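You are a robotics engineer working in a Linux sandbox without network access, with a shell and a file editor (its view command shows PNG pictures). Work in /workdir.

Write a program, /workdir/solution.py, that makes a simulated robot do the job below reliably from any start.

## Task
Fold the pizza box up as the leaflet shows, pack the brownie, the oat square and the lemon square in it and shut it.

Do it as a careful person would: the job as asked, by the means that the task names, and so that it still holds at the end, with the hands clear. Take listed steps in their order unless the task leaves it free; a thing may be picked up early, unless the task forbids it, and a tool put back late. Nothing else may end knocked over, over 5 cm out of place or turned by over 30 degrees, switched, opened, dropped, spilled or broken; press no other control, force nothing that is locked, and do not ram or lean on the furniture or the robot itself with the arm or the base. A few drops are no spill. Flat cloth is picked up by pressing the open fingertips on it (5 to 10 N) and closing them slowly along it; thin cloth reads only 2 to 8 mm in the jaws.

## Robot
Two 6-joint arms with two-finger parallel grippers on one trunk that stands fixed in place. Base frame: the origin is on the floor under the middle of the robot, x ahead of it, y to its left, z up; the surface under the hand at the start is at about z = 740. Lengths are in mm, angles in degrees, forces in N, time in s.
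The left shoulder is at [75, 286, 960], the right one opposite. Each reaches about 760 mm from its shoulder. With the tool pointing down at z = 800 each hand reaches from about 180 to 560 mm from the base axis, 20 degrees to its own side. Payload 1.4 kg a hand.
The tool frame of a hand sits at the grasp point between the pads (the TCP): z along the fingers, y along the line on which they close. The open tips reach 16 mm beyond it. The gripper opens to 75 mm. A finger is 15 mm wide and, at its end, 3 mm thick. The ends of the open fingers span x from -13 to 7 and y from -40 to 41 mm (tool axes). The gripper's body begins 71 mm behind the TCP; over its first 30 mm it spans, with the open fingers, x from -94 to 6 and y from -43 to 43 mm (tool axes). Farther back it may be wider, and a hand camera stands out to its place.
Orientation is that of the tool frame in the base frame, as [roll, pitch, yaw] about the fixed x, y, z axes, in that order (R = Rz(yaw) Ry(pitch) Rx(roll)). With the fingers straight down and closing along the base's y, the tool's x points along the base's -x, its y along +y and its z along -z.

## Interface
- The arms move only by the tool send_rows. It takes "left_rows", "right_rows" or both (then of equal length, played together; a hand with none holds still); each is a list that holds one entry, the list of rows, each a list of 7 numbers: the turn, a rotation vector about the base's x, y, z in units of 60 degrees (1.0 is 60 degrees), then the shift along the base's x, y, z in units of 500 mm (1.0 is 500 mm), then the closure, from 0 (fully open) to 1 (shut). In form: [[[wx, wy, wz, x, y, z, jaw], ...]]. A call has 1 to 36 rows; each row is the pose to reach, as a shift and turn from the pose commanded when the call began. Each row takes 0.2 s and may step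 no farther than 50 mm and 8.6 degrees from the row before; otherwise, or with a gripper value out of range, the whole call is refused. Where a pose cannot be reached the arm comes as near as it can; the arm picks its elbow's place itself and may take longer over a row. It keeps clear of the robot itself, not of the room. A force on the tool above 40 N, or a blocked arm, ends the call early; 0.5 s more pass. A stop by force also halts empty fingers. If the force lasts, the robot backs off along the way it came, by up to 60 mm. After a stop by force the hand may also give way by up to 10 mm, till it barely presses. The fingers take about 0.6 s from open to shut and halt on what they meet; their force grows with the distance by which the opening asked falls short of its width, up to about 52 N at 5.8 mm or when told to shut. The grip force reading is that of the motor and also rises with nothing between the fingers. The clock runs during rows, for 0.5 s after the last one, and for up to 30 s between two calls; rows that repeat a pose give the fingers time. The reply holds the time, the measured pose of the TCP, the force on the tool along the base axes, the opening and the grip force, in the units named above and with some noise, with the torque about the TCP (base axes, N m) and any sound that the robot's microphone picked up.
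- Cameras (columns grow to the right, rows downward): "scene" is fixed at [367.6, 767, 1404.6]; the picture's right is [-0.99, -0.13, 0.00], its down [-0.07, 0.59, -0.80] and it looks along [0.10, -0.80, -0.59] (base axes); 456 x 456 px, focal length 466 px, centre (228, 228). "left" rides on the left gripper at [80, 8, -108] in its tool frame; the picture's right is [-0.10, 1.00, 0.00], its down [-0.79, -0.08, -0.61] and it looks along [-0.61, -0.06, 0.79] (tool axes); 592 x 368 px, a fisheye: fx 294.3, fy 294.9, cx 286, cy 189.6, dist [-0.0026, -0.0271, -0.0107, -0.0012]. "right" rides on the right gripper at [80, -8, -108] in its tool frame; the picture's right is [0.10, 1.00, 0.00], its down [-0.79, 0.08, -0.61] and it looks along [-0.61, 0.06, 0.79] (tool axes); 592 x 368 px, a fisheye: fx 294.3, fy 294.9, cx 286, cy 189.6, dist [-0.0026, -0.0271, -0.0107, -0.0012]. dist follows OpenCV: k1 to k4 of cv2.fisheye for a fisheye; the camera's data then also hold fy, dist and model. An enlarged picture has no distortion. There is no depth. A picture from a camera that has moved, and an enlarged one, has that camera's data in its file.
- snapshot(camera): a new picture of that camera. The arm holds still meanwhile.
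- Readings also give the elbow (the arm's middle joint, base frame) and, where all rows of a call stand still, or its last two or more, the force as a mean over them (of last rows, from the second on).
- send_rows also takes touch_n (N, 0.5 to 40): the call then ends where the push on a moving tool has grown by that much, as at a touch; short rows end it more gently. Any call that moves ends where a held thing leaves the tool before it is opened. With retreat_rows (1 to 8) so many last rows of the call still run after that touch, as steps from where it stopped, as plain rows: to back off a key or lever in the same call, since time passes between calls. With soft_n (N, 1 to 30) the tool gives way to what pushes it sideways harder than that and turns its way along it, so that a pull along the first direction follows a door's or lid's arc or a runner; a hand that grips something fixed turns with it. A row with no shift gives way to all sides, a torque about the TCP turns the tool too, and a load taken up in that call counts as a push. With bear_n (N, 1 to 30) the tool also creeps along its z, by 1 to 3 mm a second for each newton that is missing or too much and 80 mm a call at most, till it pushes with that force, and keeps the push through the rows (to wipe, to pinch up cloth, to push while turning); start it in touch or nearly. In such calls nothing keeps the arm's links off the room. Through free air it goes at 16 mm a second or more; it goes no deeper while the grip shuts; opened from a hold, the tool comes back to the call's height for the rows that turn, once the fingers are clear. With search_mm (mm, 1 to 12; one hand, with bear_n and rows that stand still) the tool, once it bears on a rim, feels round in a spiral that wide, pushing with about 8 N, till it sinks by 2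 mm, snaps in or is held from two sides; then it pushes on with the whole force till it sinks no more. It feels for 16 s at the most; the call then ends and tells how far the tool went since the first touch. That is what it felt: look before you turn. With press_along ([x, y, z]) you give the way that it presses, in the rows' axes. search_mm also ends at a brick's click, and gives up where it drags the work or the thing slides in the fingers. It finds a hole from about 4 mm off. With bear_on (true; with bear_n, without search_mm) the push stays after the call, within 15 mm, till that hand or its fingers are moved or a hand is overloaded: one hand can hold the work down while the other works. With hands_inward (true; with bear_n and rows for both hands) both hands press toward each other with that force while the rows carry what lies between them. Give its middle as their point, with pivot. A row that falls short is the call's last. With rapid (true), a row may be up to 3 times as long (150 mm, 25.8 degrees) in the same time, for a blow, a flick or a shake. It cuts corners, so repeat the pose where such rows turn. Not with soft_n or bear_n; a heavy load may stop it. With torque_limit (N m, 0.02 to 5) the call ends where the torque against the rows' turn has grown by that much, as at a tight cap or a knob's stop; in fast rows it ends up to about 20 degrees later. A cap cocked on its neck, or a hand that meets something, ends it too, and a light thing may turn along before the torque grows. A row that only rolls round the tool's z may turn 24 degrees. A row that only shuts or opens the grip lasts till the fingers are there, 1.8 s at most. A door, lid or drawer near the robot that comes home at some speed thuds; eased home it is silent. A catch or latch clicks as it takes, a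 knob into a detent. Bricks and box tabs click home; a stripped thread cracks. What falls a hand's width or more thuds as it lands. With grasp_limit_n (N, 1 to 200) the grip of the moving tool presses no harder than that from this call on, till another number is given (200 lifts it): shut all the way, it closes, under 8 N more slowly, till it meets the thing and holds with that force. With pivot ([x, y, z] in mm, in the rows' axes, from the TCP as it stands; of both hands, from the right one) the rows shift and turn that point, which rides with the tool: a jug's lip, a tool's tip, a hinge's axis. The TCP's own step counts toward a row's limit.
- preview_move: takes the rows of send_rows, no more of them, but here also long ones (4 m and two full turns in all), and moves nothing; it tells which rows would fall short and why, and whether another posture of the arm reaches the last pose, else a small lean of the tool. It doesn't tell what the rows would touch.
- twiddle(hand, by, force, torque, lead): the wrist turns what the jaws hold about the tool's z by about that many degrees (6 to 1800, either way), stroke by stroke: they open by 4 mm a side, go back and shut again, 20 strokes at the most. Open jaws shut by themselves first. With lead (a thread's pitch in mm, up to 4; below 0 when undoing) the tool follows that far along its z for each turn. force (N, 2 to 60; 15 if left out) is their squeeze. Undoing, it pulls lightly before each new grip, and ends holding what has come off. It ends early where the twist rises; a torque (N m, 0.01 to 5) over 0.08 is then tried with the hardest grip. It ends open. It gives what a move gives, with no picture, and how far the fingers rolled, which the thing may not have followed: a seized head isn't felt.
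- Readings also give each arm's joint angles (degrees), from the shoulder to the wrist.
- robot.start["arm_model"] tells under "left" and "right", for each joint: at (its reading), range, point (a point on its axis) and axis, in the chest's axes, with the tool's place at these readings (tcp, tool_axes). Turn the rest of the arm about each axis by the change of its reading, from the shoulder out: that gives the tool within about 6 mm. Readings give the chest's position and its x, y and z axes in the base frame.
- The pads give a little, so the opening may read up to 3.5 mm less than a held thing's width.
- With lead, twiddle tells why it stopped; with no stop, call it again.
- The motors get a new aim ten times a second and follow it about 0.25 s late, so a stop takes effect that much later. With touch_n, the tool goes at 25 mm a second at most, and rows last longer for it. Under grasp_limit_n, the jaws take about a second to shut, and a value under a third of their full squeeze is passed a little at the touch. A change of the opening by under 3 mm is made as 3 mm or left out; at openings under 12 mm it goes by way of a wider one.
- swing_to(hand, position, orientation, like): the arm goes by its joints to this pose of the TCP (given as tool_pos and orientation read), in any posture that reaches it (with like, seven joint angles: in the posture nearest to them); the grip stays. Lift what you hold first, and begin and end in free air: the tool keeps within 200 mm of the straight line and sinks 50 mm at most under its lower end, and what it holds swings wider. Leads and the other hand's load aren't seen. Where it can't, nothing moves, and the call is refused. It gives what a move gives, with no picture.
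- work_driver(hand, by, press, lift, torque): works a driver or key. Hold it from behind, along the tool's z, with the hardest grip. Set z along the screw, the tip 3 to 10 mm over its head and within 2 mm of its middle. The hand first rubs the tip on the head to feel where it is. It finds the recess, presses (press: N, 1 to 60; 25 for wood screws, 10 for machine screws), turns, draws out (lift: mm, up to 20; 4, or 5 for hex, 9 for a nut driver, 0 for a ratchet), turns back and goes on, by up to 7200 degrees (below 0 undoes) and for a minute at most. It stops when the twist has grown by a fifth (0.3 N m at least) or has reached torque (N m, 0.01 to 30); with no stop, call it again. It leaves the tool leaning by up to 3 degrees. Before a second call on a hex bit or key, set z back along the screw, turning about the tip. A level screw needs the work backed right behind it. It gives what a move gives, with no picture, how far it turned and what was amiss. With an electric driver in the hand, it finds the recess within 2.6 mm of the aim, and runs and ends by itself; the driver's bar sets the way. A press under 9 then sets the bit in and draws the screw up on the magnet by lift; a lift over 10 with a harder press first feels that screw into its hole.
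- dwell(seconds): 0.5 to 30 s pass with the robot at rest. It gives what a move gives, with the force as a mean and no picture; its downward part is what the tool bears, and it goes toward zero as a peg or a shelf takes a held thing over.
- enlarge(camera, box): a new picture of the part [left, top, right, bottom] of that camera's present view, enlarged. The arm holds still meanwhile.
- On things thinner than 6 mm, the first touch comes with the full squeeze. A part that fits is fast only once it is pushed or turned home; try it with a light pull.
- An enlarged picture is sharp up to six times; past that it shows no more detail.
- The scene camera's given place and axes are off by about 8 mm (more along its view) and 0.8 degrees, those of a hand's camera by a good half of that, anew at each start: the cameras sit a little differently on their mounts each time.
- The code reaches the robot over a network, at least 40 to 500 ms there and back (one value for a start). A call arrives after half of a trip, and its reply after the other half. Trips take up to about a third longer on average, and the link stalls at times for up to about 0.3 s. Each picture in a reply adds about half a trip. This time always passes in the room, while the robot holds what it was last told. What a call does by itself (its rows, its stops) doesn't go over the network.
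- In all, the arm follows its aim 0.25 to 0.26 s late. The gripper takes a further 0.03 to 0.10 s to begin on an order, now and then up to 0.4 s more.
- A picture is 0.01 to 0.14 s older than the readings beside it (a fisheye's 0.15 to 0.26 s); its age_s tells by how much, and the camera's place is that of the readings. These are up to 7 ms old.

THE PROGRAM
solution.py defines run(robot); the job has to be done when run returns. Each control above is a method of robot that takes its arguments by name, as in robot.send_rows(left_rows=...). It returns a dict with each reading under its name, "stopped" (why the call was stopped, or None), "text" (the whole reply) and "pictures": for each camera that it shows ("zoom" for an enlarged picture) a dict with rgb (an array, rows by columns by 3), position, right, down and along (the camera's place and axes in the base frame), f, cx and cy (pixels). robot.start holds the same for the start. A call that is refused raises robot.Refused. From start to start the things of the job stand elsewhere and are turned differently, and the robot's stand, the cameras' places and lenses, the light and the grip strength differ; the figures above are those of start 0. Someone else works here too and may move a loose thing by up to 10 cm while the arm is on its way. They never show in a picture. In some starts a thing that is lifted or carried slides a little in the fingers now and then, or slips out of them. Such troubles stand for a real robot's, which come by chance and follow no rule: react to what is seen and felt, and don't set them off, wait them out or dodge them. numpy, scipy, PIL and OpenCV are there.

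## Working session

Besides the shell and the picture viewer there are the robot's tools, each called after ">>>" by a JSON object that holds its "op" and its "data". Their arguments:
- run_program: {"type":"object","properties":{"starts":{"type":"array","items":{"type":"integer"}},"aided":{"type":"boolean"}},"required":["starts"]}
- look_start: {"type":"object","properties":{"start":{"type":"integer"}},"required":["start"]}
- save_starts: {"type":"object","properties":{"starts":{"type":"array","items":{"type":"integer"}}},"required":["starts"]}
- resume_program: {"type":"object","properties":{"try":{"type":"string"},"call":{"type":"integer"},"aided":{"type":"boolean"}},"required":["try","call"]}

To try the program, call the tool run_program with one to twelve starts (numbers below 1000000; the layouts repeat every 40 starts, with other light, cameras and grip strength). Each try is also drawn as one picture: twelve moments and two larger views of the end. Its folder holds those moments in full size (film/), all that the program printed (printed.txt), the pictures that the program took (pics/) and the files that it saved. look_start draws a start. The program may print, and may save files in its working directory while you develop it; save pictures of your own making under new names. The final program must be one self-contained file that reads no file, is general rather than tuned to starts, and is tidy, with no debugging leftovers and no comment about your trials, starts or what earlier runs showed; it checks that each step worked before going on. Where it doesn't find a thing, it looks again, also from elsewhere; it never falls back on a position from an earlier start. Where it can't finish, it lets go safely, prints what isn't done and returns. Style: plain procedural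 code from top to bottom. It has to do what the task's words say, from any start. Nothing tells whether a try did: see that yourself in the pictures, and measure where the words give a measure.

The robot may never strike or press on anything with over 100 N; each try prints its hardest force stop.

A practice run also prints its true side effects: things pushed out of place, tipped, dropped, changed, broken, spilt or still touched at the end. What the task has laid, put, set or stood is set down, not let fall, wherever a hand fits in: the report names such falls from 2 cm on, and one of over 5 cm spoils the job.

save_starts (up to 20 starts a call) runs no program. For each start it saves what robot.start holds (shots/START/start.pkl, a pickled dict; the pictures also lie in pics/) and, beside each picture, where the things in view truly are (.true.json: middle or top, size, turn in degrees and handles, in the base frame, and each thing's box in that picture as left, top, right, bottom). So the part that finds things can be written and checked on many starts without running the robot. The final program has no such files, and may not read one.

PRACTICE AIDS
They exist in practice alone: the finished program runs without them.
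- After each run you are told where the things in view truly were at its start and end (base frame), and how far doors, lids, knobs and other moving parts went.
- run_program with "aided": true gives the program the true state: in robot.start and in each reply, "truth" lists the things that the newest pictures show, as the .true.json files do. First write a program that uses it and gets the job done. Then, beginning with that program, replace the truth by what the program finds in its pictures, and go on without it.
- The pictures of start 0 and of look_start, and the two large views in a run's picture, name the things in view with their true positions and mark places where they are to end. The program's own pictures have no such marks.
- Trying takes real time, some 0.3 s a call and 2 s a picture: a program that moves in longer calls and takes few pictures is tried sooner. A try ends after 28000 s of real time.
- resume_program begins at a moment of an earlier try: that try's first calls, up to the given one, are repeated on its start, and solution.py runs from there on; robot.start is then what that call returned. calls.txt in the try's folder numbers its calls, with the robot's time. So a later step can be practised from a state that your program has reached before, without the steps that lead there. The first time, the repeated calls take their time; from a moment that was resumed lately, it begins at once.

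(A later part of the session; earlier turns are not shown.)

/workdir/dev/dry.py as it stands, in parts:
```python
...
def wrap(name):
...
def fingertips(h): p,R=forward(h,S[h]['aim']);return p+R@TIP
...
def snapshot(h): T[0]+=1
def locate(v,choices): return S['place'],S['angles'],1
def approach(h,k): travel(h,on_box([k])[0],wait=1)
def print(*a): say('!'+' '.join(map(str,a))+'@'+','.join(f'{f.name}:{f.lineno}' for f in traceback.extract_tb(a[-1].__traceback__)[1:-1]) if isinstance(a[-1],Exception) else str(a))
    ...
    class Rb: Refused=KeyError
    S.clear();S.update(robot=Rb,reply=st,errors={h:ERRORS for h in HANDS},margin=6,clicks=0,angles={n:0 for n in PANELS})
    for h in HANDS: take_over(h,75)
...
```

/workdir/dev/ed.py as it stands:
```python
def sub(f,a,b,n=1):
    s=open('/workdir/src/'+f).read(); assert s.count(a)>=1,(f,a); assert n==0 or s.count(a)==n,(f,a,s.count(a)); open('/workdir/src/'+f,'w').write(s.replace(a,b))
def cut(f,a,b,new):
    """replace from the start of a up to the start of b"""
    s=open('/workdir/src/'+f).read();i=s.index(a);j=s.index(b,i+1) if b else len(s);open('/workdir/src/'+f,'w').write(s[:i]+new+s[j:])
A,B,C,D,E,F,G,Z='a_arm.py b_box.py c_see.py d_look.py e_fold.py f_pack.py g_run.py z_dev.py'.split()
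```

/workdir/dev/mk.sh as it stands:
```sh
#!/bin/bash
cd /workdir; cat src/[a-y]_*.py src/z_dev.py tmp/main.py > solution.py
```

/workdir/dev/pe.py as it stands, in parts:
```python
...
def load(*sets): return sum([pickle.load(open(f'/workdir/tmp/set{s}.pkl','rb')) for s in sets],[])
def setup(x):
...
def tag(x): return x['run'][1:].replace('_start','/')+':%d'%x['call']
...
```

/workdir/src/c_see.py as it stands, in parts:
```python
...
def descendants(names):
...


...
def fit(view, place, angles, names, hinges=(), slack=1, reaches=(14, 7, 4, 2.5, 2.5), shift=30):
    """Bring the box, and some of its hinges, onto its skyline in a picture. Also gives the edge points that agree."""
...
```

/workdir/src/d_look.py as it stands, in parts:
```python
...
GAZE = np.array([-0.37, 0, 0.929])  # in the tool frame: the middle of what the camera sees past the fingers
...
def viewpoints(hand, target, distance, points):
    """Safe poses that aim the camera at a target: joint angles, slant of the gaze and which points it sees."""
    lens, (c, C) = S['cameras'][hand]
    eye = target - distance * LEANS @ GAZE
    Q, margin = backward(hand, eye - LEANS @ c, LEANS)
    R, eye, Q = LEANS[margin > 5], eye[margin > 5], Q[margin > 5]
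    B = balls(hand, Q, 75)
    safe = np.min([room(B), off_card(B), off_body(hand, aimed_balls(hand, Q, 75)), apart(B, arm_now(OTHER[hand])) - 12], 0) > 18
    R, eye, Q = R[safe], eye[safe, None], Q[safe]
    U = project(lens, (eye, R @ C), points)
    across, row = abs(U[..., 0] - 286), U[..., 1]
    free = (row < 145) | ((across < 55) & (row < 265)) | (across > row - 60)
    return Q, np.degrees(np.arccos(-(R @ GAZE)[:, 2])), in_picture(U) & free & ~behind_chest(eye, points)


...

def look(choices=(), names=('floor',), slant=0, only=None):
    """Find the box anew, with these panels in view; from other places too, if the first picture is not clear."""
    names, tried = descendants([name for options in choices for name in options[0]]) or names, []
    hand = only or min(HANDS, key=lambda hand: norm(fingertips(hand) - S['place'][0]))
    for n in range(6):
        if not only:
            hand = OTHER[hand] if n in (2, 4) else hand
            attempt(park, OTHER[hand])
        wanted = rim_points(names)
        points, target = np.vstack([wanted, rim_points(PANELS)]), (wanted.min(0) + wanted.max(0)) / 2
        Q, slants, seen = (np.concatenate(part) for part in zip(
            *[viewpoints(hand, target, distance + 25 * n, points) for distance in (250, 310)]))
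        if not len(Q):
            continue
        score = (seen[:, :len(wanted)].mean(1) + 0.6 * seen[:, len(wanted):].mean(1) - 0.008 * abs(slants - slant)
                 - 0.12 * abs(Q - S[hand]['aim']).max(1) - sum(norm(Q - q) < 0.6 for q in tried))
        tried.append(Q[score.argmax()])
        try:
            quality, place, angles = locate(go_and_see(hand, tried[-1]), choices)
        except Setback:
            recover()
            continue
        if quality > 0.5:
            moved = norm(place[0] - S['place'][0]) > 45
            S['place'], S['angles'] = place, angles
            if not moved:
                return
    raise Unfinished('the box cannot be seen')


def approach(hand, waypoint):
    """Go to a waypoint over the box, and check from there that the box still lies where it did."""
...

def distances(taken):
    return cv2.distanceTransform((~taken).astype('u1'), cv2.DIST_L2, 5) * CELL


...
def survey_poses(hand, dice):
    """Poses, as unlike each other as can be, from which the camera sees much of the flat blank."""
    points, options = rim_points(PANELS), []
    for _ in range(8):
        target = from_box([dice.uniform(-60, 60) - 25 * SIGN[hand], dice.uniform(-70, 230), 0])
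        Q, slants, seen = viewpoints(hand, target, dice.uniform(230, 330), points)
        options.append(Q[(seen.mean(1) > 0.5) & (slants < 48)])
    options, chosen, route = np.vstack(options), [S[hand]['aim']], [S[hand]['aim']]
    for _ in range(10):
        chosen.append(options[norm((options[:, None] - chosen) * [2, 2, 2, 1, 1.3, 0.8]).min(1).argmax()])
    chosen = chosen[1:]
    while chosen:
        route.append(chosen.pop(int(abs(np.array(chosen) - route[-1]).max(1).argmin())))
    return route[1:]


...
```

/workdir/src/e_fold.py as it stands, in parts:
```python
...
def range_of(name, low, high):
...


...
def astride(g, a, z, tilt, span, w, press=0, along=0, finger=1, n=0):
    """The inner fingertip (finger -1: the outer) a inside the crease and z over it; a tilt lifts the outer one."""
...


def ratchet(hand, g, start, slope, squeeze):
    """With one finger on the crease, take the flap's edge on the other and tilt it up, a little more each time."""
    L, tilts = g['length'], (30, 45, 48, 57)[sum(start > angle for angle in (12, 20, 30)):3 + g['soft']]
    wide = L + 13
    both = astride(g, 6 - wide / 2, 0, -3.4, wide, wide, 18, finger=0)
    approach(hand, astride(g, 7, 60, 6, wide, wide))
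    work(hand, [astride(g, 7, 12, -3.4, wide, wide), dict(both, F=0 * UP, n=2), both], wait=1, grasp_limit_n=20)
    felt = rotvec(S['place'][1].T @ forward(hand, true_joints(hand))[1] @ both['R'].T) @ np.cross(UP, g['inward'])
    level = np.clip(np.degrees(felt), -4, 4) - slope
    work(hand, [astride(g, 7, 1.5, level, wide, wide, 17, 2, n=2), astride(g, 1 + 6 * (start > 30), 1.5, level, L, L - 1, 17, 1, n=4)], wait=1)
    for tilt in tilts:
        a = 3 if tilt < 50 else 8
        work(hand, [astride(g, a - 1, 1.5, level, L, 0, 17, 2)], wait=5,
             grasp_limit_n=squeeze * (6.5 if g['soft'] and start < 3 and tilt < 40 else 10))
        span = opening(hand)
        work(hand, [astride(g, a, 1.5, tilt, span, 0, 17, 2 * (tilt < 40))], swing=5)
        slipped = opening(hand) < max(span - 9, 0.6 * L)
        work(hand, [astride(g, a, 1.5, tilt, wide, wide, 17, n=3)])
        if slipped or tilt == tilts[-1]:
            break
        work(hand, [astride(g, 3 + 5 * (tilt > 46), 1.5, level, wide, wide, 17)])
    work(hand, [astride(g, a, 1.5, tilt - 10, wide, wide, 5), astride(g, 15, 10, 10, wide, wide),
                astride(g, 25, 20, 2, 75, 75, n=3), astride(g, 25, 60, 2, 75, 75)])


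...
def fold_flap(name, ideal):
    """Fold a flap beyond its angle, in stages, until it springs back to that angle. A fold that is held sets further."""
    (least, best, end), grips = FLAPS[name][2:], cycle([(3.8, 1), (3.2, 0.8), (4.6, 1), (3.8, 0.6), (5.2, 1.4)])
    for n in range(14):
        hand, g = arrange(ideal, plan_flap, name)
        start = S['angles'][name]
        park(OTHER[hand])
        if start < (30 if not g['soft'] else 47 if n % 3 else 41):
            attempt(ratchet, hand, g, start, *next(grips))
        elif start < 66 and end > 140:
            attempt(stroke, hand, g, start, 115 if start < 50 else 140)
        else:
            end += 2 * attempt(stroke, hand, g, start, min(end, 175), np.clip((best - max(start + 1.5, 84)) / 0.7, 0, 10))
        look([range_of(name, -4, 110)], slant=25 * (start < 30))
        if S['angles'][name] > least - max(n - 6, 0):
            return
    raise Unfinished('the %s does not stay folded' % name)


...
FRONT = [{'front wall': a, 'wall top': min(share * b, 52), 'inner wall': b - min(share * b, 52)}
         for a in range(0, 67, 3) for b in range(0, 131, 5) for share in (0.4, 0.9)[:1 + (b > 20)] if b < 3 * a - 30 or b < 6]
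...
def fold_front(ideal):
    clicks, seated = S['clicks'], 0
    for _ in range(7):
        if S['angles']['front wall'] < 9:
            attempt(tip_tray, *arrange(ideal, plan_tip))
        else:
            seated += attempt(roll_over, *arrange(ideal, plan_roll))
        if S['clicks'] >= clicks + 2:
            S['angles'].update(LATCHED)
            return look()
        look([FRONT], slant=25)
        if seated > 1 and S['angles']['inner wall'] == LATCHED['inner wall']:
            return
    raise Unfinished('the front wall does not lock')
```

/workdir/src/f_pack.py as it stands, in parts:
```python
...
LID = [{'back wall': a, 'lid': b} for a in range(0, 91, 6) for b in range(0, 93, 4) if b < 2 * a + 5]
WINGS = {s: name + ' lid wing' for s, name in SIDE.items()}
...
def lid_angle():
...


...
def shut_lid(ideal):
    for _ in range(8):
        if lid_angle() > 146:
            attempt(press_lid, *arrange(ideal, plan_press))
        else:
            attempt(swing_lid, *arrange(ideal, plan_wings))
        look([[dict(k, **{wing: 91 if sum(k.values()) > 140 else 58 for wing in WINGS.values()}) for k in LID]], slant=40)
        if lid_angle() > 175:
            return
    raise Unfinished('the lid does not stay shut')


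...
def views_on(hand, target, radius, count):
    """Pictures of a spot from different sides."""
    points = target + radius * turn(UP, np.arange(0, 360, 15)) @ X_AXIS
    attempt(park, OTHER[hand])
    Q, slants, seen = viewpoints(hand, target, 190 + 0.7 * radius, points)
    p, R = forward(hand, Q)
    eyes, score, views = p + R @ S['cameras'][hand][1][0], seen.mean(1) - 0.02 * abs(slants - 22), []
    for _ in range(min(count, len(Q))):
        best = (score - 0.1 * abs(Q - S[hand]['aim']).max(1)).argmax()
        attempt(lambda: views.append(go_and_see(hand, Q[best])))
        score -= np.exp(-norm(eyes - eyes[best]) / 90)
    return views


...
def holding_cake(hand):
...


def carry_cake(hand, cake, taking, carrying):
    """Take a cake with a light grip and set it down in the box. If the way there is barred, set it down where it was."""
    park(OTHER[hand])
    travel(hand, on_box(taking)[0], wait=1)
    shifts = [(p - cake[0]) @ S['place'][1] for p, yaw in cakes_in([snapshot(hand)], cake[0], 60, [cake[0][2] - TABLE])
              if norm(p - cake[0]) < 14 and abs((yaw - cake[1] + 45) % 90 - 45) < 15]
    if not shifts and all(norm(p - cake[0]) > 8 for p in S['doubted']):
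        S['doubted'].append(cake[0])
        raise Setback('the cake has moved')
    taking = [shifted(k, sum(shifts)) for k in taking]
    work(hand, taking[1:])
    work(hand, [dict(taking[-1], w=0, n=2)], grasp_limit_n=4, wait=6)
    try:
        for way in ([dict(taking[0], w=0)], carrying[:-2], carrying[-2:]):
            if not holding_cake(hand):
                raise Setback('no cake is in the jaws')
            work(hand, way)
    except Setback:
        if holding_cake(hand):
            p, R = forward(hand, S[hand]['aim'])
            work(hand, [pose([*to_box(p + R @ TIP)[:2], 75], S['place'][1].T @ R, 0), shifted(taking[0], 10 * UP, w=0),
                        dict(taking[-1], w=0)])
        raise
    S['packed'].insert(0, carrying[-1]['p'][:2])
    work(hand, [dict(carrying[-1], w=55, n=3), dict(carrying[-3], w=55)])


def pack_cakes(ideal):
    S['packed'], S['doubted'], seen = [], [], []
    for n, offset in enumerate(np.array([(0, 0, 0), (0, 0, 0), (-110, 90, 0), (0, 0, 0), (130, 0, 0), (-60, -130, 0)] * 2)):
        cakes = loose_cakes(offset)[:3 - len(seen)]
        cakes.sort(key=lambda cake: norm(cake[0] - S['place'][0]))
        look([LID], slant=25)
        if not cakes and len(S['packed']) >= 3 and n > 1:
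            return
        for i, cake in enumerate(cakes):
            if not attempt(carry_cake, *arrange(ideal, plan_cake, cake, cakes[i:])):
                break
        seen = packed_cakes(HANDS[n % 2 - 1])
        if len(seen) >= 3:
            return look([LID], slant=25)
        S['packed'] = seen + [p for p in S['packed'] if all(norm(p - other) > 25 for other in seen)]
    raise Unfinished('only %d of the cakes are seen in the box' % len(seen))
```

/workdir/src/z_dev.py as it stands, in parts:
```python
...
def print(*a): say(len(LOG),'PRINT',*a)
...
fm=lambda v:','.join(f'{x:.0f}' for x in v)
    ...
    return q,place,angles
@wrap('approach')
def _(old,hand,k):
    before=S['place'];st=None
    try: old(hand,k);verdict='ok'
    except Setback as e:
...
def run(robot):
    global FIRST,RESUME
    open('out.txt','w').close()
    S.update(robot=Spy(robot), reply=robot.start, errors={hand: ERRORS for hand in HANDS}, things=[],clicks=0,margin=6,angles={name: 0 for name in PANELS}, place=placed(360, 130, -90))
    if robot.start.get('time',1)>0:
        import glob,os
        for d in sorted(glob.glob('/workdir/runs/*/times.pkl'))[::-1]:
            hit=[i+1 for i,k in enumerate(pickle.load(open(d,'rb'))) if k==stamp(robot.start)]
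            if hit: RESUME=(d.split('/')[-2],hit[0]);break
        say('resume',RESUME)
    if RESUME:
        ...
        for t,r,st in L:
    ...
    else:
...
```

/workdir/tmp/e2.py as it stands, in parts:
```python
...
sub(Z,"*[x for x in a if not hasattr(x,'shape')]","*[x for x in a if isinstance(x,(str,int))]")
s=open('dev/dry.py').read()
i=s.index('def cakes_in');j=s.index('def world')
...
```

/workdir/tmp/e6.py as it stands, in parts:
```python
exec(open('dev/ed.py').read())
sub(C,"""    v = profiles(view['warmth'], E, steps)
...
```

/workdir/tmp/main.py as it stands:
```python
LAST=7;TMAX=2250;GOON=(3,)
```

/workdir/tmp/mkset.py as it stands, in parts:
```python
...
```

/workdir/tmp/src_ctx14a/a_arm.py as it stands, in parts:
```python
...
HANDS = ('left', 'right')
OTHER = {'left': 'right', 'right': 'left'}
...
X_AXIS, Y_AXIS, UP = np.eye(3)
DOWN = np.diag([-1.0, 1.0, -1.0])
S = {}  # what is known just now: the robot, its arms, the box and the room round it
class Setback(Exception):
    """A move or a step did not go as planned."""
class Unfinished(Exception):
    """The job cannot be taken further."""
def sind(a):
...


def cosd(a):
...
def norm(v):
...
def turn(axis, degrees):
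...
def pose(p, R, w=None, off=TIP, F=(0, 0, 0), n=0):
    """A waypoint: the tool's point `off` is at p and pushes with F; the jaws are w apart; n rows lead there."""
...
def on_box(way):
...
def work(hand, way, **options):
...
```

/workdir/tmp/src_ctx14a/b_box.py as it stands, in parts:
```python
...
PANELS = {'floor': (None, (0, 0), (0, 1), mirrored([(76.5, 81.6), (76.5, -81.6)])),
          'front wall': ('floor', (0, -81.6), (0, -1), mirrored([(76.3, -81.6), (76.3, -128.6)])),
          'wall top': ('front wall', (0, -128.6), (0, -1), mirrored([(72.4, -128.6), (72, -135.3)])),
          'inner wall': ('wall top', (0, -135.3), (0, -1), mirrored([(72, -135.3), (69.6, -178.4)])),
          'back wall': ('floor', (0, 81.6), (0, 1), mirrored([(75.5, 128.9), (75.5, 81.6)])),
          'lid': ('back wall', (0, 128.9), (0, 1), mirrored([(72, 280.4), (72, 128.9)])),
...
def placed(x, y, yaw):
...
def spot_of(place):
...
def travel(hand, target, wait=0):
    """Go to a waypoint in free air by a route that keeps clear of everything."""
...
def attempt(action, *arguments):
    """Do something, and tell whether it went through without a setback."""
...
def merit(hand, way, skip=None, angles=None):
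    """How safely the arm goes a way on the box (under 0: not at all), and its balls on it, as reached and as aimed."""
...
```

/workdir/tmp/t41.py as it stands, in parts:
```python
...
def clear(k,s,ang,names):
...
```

```bash
cd /workdir; cat > tmp/e7.py <<'EOF'
exec(open('dev/ed.py').read())
sub(D,"joint angles, slant of the gaze and which","joint angles, the camera's direction from there and which")
sub(D,"return Q, np.degrees(np.arccos(-(R @ GAZE)[:, 2])), in_picture","return Q, -R @ GAZE, in_picture")
sub(D,'''def look(choices=(), names=('floor',), slant=0, only=None):
    """Find the box anew, with these panels in view; from other places too, if the first picture is not clear."""
    names, tried = descendants([name for options in choices for name in options[0]]) or names, []
    hand = only or min(HANDS, key=lambda hand: norm(fingertips(hand) - S['place'][0]))
    for n in range(6):
        if not only:
            hand = OTHER[hand] if n in (2, 4) else hand
            attempt(park, OTHER[hand])
''','''def slanted(slant, bearings=range(0, 360, 30)):
    """Directions so far off the upright."""
    return turn(UP, bearings) @ [sind(slant), 0, cosd(slant)]


def off_by(directions, wanted):
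    return np.degrees(np.arccos(np.minimum(directions @ np.transpose(wanted), 1))).min(1)


def look(choices=(), directions=(UP,)):
    """Find the box anew, best from one of these directions in its frame; from elsewhere too, if the picture is not clear."""
    names, tried = descendants([name for options in choices for name in options[0]]) or ['floor'], []
    hand = min(HANDS, key=lambda hand: norm(fingertips(hand) - S['place'][0]))
    for n in range(8):
        hand = OTHER[hand] if n in (2, 4, 6) else hand
        attempt(park, OTHER[hand])
''')
sub(D,"Q, slants, seen = (np.concatenate","Q, origins, seen = (np.concatenate")
sub(D,"""- 0.008 * abs(slants - slant)
                 - 0.12""","""
                 - 0.014 * off_by(origins @ S['place'][1], directions) - 0.12""")
sub(D,"mean(1) \n","mean(1)\n")
sub(D,""" - 0.12 * abs(Q - S[hand]['aim']).max(1) - sum(norm(Q - q) < 0.6 for q in tried))""",""" - 0.12 * abs(Q - S[hand]['aim']).max(1)
                 - sum(norm(Q - q) < 0.6 for q in tried))""")
sub(D,"""        Q, slants, seen = viewpoints(hand, target, dice.uniform(230, 330), points)
        options.append(Q[(seen.mean(1) > 0.5) & (slants < 48)])""","""        Q, origins, seen = viewpoints(hand, target, dice.uniform(230, 330), points)
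        options.append(Q[(seen.mean(1) > 0.5) & (off_by(origins, [UP]) < 48)])""")
sub(F,"Q, slants, seen = viewpoints(hand, target, 190","Q, origins, seen = viewpoints(hand, target, 190")
sub(F,"0.02 * abs(slants - 22)","0.02 * abs(off_by(origins, [UP]) - 22)")
sub(F,"slant=25","slanted(25)",0);sub(F,"slant=40","slanted(40)")
sub(E,"look([FRONT], slant=25)","look([FRONT], slanted(32, (0, 180)))")
sub(E,"        look([range_of(name, -4, 110)], slant=25 * (start < 30))","""        over = np.clip(min(start + 22, best) + 22, 55, 122)
        look([range_of(name, -4, 110)], [cosd(over) * np.array([*PANELS[name][2], 0]) + sind(over) * UP])""")
EOF
python3 tmp/e7.py; cat > tmp/t50.py <<'EOF'
exec(open('dev/pe.py').read())
D=[x for x in load(70,61) if x['kind']=='glance' and x['tilt']<3][int(sys.argv[1])::2];R=[];bad=[];dice=np.random.default_rng(1)
def verdict(v):
    global snapshot,travel
    snapshot=lambda h:v;travel=lambda *a,**k:0
    try: approach(v['hand'],pose([0,0,0],DOWN));return 0
    except Setback: return 1
for x in D:
    v=setup(x);p0=S['place'];d0=spot_of(p0)-x['spot'];m=verdict(v);d=spot_of(S['place'])-x['spot'];far=norm(d0*[1,1,2.5])
    if m and far<14 or not m and norm(d*[1,1,2.5])>8: bad.append(f'{tag(x)} s{S["step"]} m{m} {fm(d0)}>{fm(d)}')
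    a=dice.uniform(0,6.3);S['place']=placed(*(x['spot']+dice.uniform(25,90)*np.array([np.cos(a),np.sin(a),dice.normal(0,.1)])));R.append([S['step'],verdict(v),norm(d0[:2]),norm(d[:2])])
R=np.array(R);print(len(R),'caught',[f'{s}:{R[R[:,0]==s,1].mean():.2f}' for s in range(1,8) if (R[:,0]==s).any()],R[:,2:].mean(0));print('; '.join(bad))
EOF
(timeout 550 python3 tmp/t50.py 0) & timeout 550 python3 tmp/t50.py 1; wait
```

```text
475 caught ['1:0.80', '2:0.84', '3:0.89', '4:0.74', '5:0.89', '6:0.33', '7:0.80'] [1.6 1.5]
61/20:604 s7 m1 1,2,1>1,2,1; 61/20:621 s7 m1 1,1,0>1,1,0
475 caught ['1:0.81', '2:0.86', '3:0.79', '4:0.72', '5:0.90', '6:0.00', '7:0.75'] [1.6 1.5]
```

```bash
cd /workdir; cat > tmp/e8.py <<'EOF'
exec(open('dev/ed.py').read())
cut(D,"def approach","def distances",'''def glance(hand):
    """Check from where the hand is that the box still lies where it did. An alarm is raised once for each place."""
    place, _, agreeing, quality = fit(snapshot(hand), S['place'], S['angles'], PANELS, reaches=(6, 3, 2.5), shift=2)
    if quality < 0.25 and len(agreeing['U']) / max(quality, 1e-3) > 70 and norm(S['place'][0] - S['alarm']) > 7:
        S['alarm'] = S['place'][0]
        raise Setback('the box has moved')
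    if quality > 0.5:
        S['place'] = placed(*spot_of(place))


def approach(hand, waypoint):
    travel(hand, on_box([waypoint])[0], wait=1)
    glance(hand)


''')
sub(G,"margin=6,","margin=6,");sub(G,"place=placed(360, 130, -90))","place=placed(360, 130, -90), alarm=0)")
sub(Z,"place=placed(360, 130, -90))","place=placed(360, 130, -90),alarm=0)")
sub(Z,"""@wrap('approach')
def _(old,hand,k):
    before=S['place'];st=None
    try: old(hand,k);verdict='ok'""","""@wrap('glance')
def _(old,hand):
    before=S['place'];st=None
    try: old(hand);verdict='ok'""")
sub(F,"""        for way in ([dict(taking[0], w=0)], carrying[:-2], carrying[-2:]):
            if not holding_cake(hand):
                raise Setback('no cake is in the jaws')
            work(hand, way)
    except Setback:
        if holding_cake(hand):
""","""        carry(hand, carrying[:-2], wait=1)
        glance(hand)
        carry(hand, carrying[-2:])
    except Setback:
        if holding_cake(hand):
""")
sub(F,"def carry_cake(hand",'''def carry(hand, way, **options):
    if holding_cake(hand):
        work(hand, way, **options)
    if not holding_cake(hand):
        raise Setback('no cake is in the jaws')


def pack_cake(hand''')
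sub(F,"attempt(carry_cake,","attempt(pack_cake,")
sub(F,"""        look([[dict(k, **{wing: 91 if sum(k.values()) > 140 else 58 for wing in WINGS.values()}) for k in LID]], slanted(40))
        if lid_angle() > 175:
            return
""","""        look([[dict(k, **{wing: 89 if sum(k.values()) > 140 else 56 for wing in WINGS.values()}) for k in LID],
              [{'lid flap': angle} for angle in (S['angles']['lid flap'], 45, 20)]], slanted(40, range(180, 361, 30)))
        if S['angles']['lid flap'] < 60:
            raise Unfinished("the lid's flap is bent outward")
        if lid_angle() > 175:
            return
""")
sub(E,"""    L, tilts = g['length'], (30, 45, 48, 57)[sum(start > angle for angle in (12, 20, 30)):3 + g['soft']]
    wide = L + 13
""","""    L, wide = g['length'], g['length'] + 13
    steepest = max(tilt for tilt in (48, 51, 54, 57) if tilt < 50 or merit(hand, [astride(g, 8, 1.5, tilt, L, L, 17)])[0] > 0)
    tilts = (30, 45, 48, steepest)[sum(start > angle for angle in (12, 20, 30)):3 + g['soft']]
""")
s=open('dev/dry.py').read().replace("return S['place'],S['angles'],1","return 1,S['place'],S['angles']").replace("def approach(h,k): travel(h,on_box([k])[0],wait=1)","def glance(h): pass");open('dev/dry.py','w').write(s)
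EOF
python3 tmp/e8.py; grep -n "for tilt in tilts" -A12 src/e_fold.py | head -5; (timeout 560 python3 dev/dry.py -v 2-2 13 24 0 | cut -c1-700) & (timeout 560 python3 dev/dry.py -v 2-2 30 7 19 | cut -c1-700); wait
```

```text
167:    for tilt in tilts:
168-        a = 3 if tilt < 50 else 8
169-        work(hand, [astride(g, a - 1, 1.5, level, L, 0, 17, 2)], wait=5,
170-             grasp_limit_n=squeeze * (6.5 if g['soft'] and start < 3 and tilt < 40 else 10))
171-        span = opening(hand)
[13] 309,126,-96 e125 |2 drag>350,126,-99 drag>350,81,-87 ear(-1, -1):l6/n181 drag>365,156,-99 ear(1, -1):r15/n20 drag>350,130,-99 ear(-1, 1):l24/n5 ear(1, 1):r19/n2 t219 cpu41
[24] 378,63,-122 e125 |2 ear(-1, -1):l23/n2 drag>350,55,-99 ear(1, -1):r12/n43 ear(-1, 1):l27/n2 ear(1, 1):r24/n2 t168 cpu24
[0] 409,74,-52 e275 |2 drag>415,74,-99 ear(-1, -1):l23/n4 drag>430,74,-99 ear(1, -1):r18/n6 ear(-1, 1):l34/n2 ear(1, 1):r34/n2 t192 cpu9
[30] 335,48,-83 e125 |2 drag>365,55,-75 ear(-1, -1):l8/n48 drag>380,130,-99 ear(1, -1):r15/n23 drag>350,85,-99 ear(-1, 1):l24/n14 ear(1, 1):r18/n2 t204 cpu33
[7] 330,112,-57 e175 |2 drag>400,112,-111 ear(-1, -1):l30/n13 ear(1, -1):r14/n2 ear(-1, 1):l34/n2 ear(1, 1):r34/n2 t181 cpu11
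[19] 318,107,-108 e125 |2 drag>350,92,-99 drag>350,47,-87 ear(-1, -1):l7/n106 drag>365,145,-99 ear(1, -1):r14/n19 drag>350,130,-99 ear(-1, 1):l24/n4 ear(1, 1):r19/n2 t220 cpu42
```

```bash
cd /workdir; echo "LAST=7;TMAX=2200;GOON=(3,);FIX=False" > tmp/main.py; (timeout 400 python3 dev/dry.py 5-7 5 26 | cut -c1-900) & (timeout 400 python3 dev/dry.py 3-7 38 | cut -c1-900); wait; bash dev/mk.sh; python3 -m pyflakes solution.py 2>&1 | head; cp -r src tmp/src_ctx14b
```

```text
[5] 356,114,-95 e225 |5 |6 ?pack_cakes.pack_cake:r room-6 apart484 ?pack_cakes.pack_cake:r room-6 apart492 ?pack_cakes.pack_cake:r room-6 apart514 ?pack_cakes.pack_cake:r room-6 apart514 ?pack_cakes.pack_cake:r room-6 apart531 ?pack_cakes.pack_cake:r room-6 apart531 |7 drag>375,114,-90 ?park.travel:r room5 apart10 t242 cpu5
[26] 379,68,-85 e275 |5 drag>390,83,-90 raise:r18/n12 |6 ?pack_cakes.pack_cake:r room-6 apart503 ?pack_cakes.pack_cake:r room-6 apart505 ?pack_cakes.pack_cake:r room-6 apart518 ?pack_cakes.pack_cake:r room-6 apart518 ?pack_cakes.pack_cake:r room-6 apart530 ?pack_cakes.pack_cake:r room-6 apart531 |7 drag>425,83,-90 t253 cpu7
[38] 420,211,-76 e175 |3 |4 drag>255,211,-90 |5 drag>365,150,-90 |6 ?pack_cakes.pack_cake:r room-6 apart436 ?pack_cakes.pack_cake:r room-6 apart438 ?pack_cakes.pack_cake:r room-6 apart482 ?pack_cakes.pack_cake:r room-6 apart482 ?pack_cakes.pack_cake:r room-6 apart523 ?pack_cakes.pack_cake:r room-6 apart523 |7 t734 cpu18
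python3.13: No module named pyflakes
```

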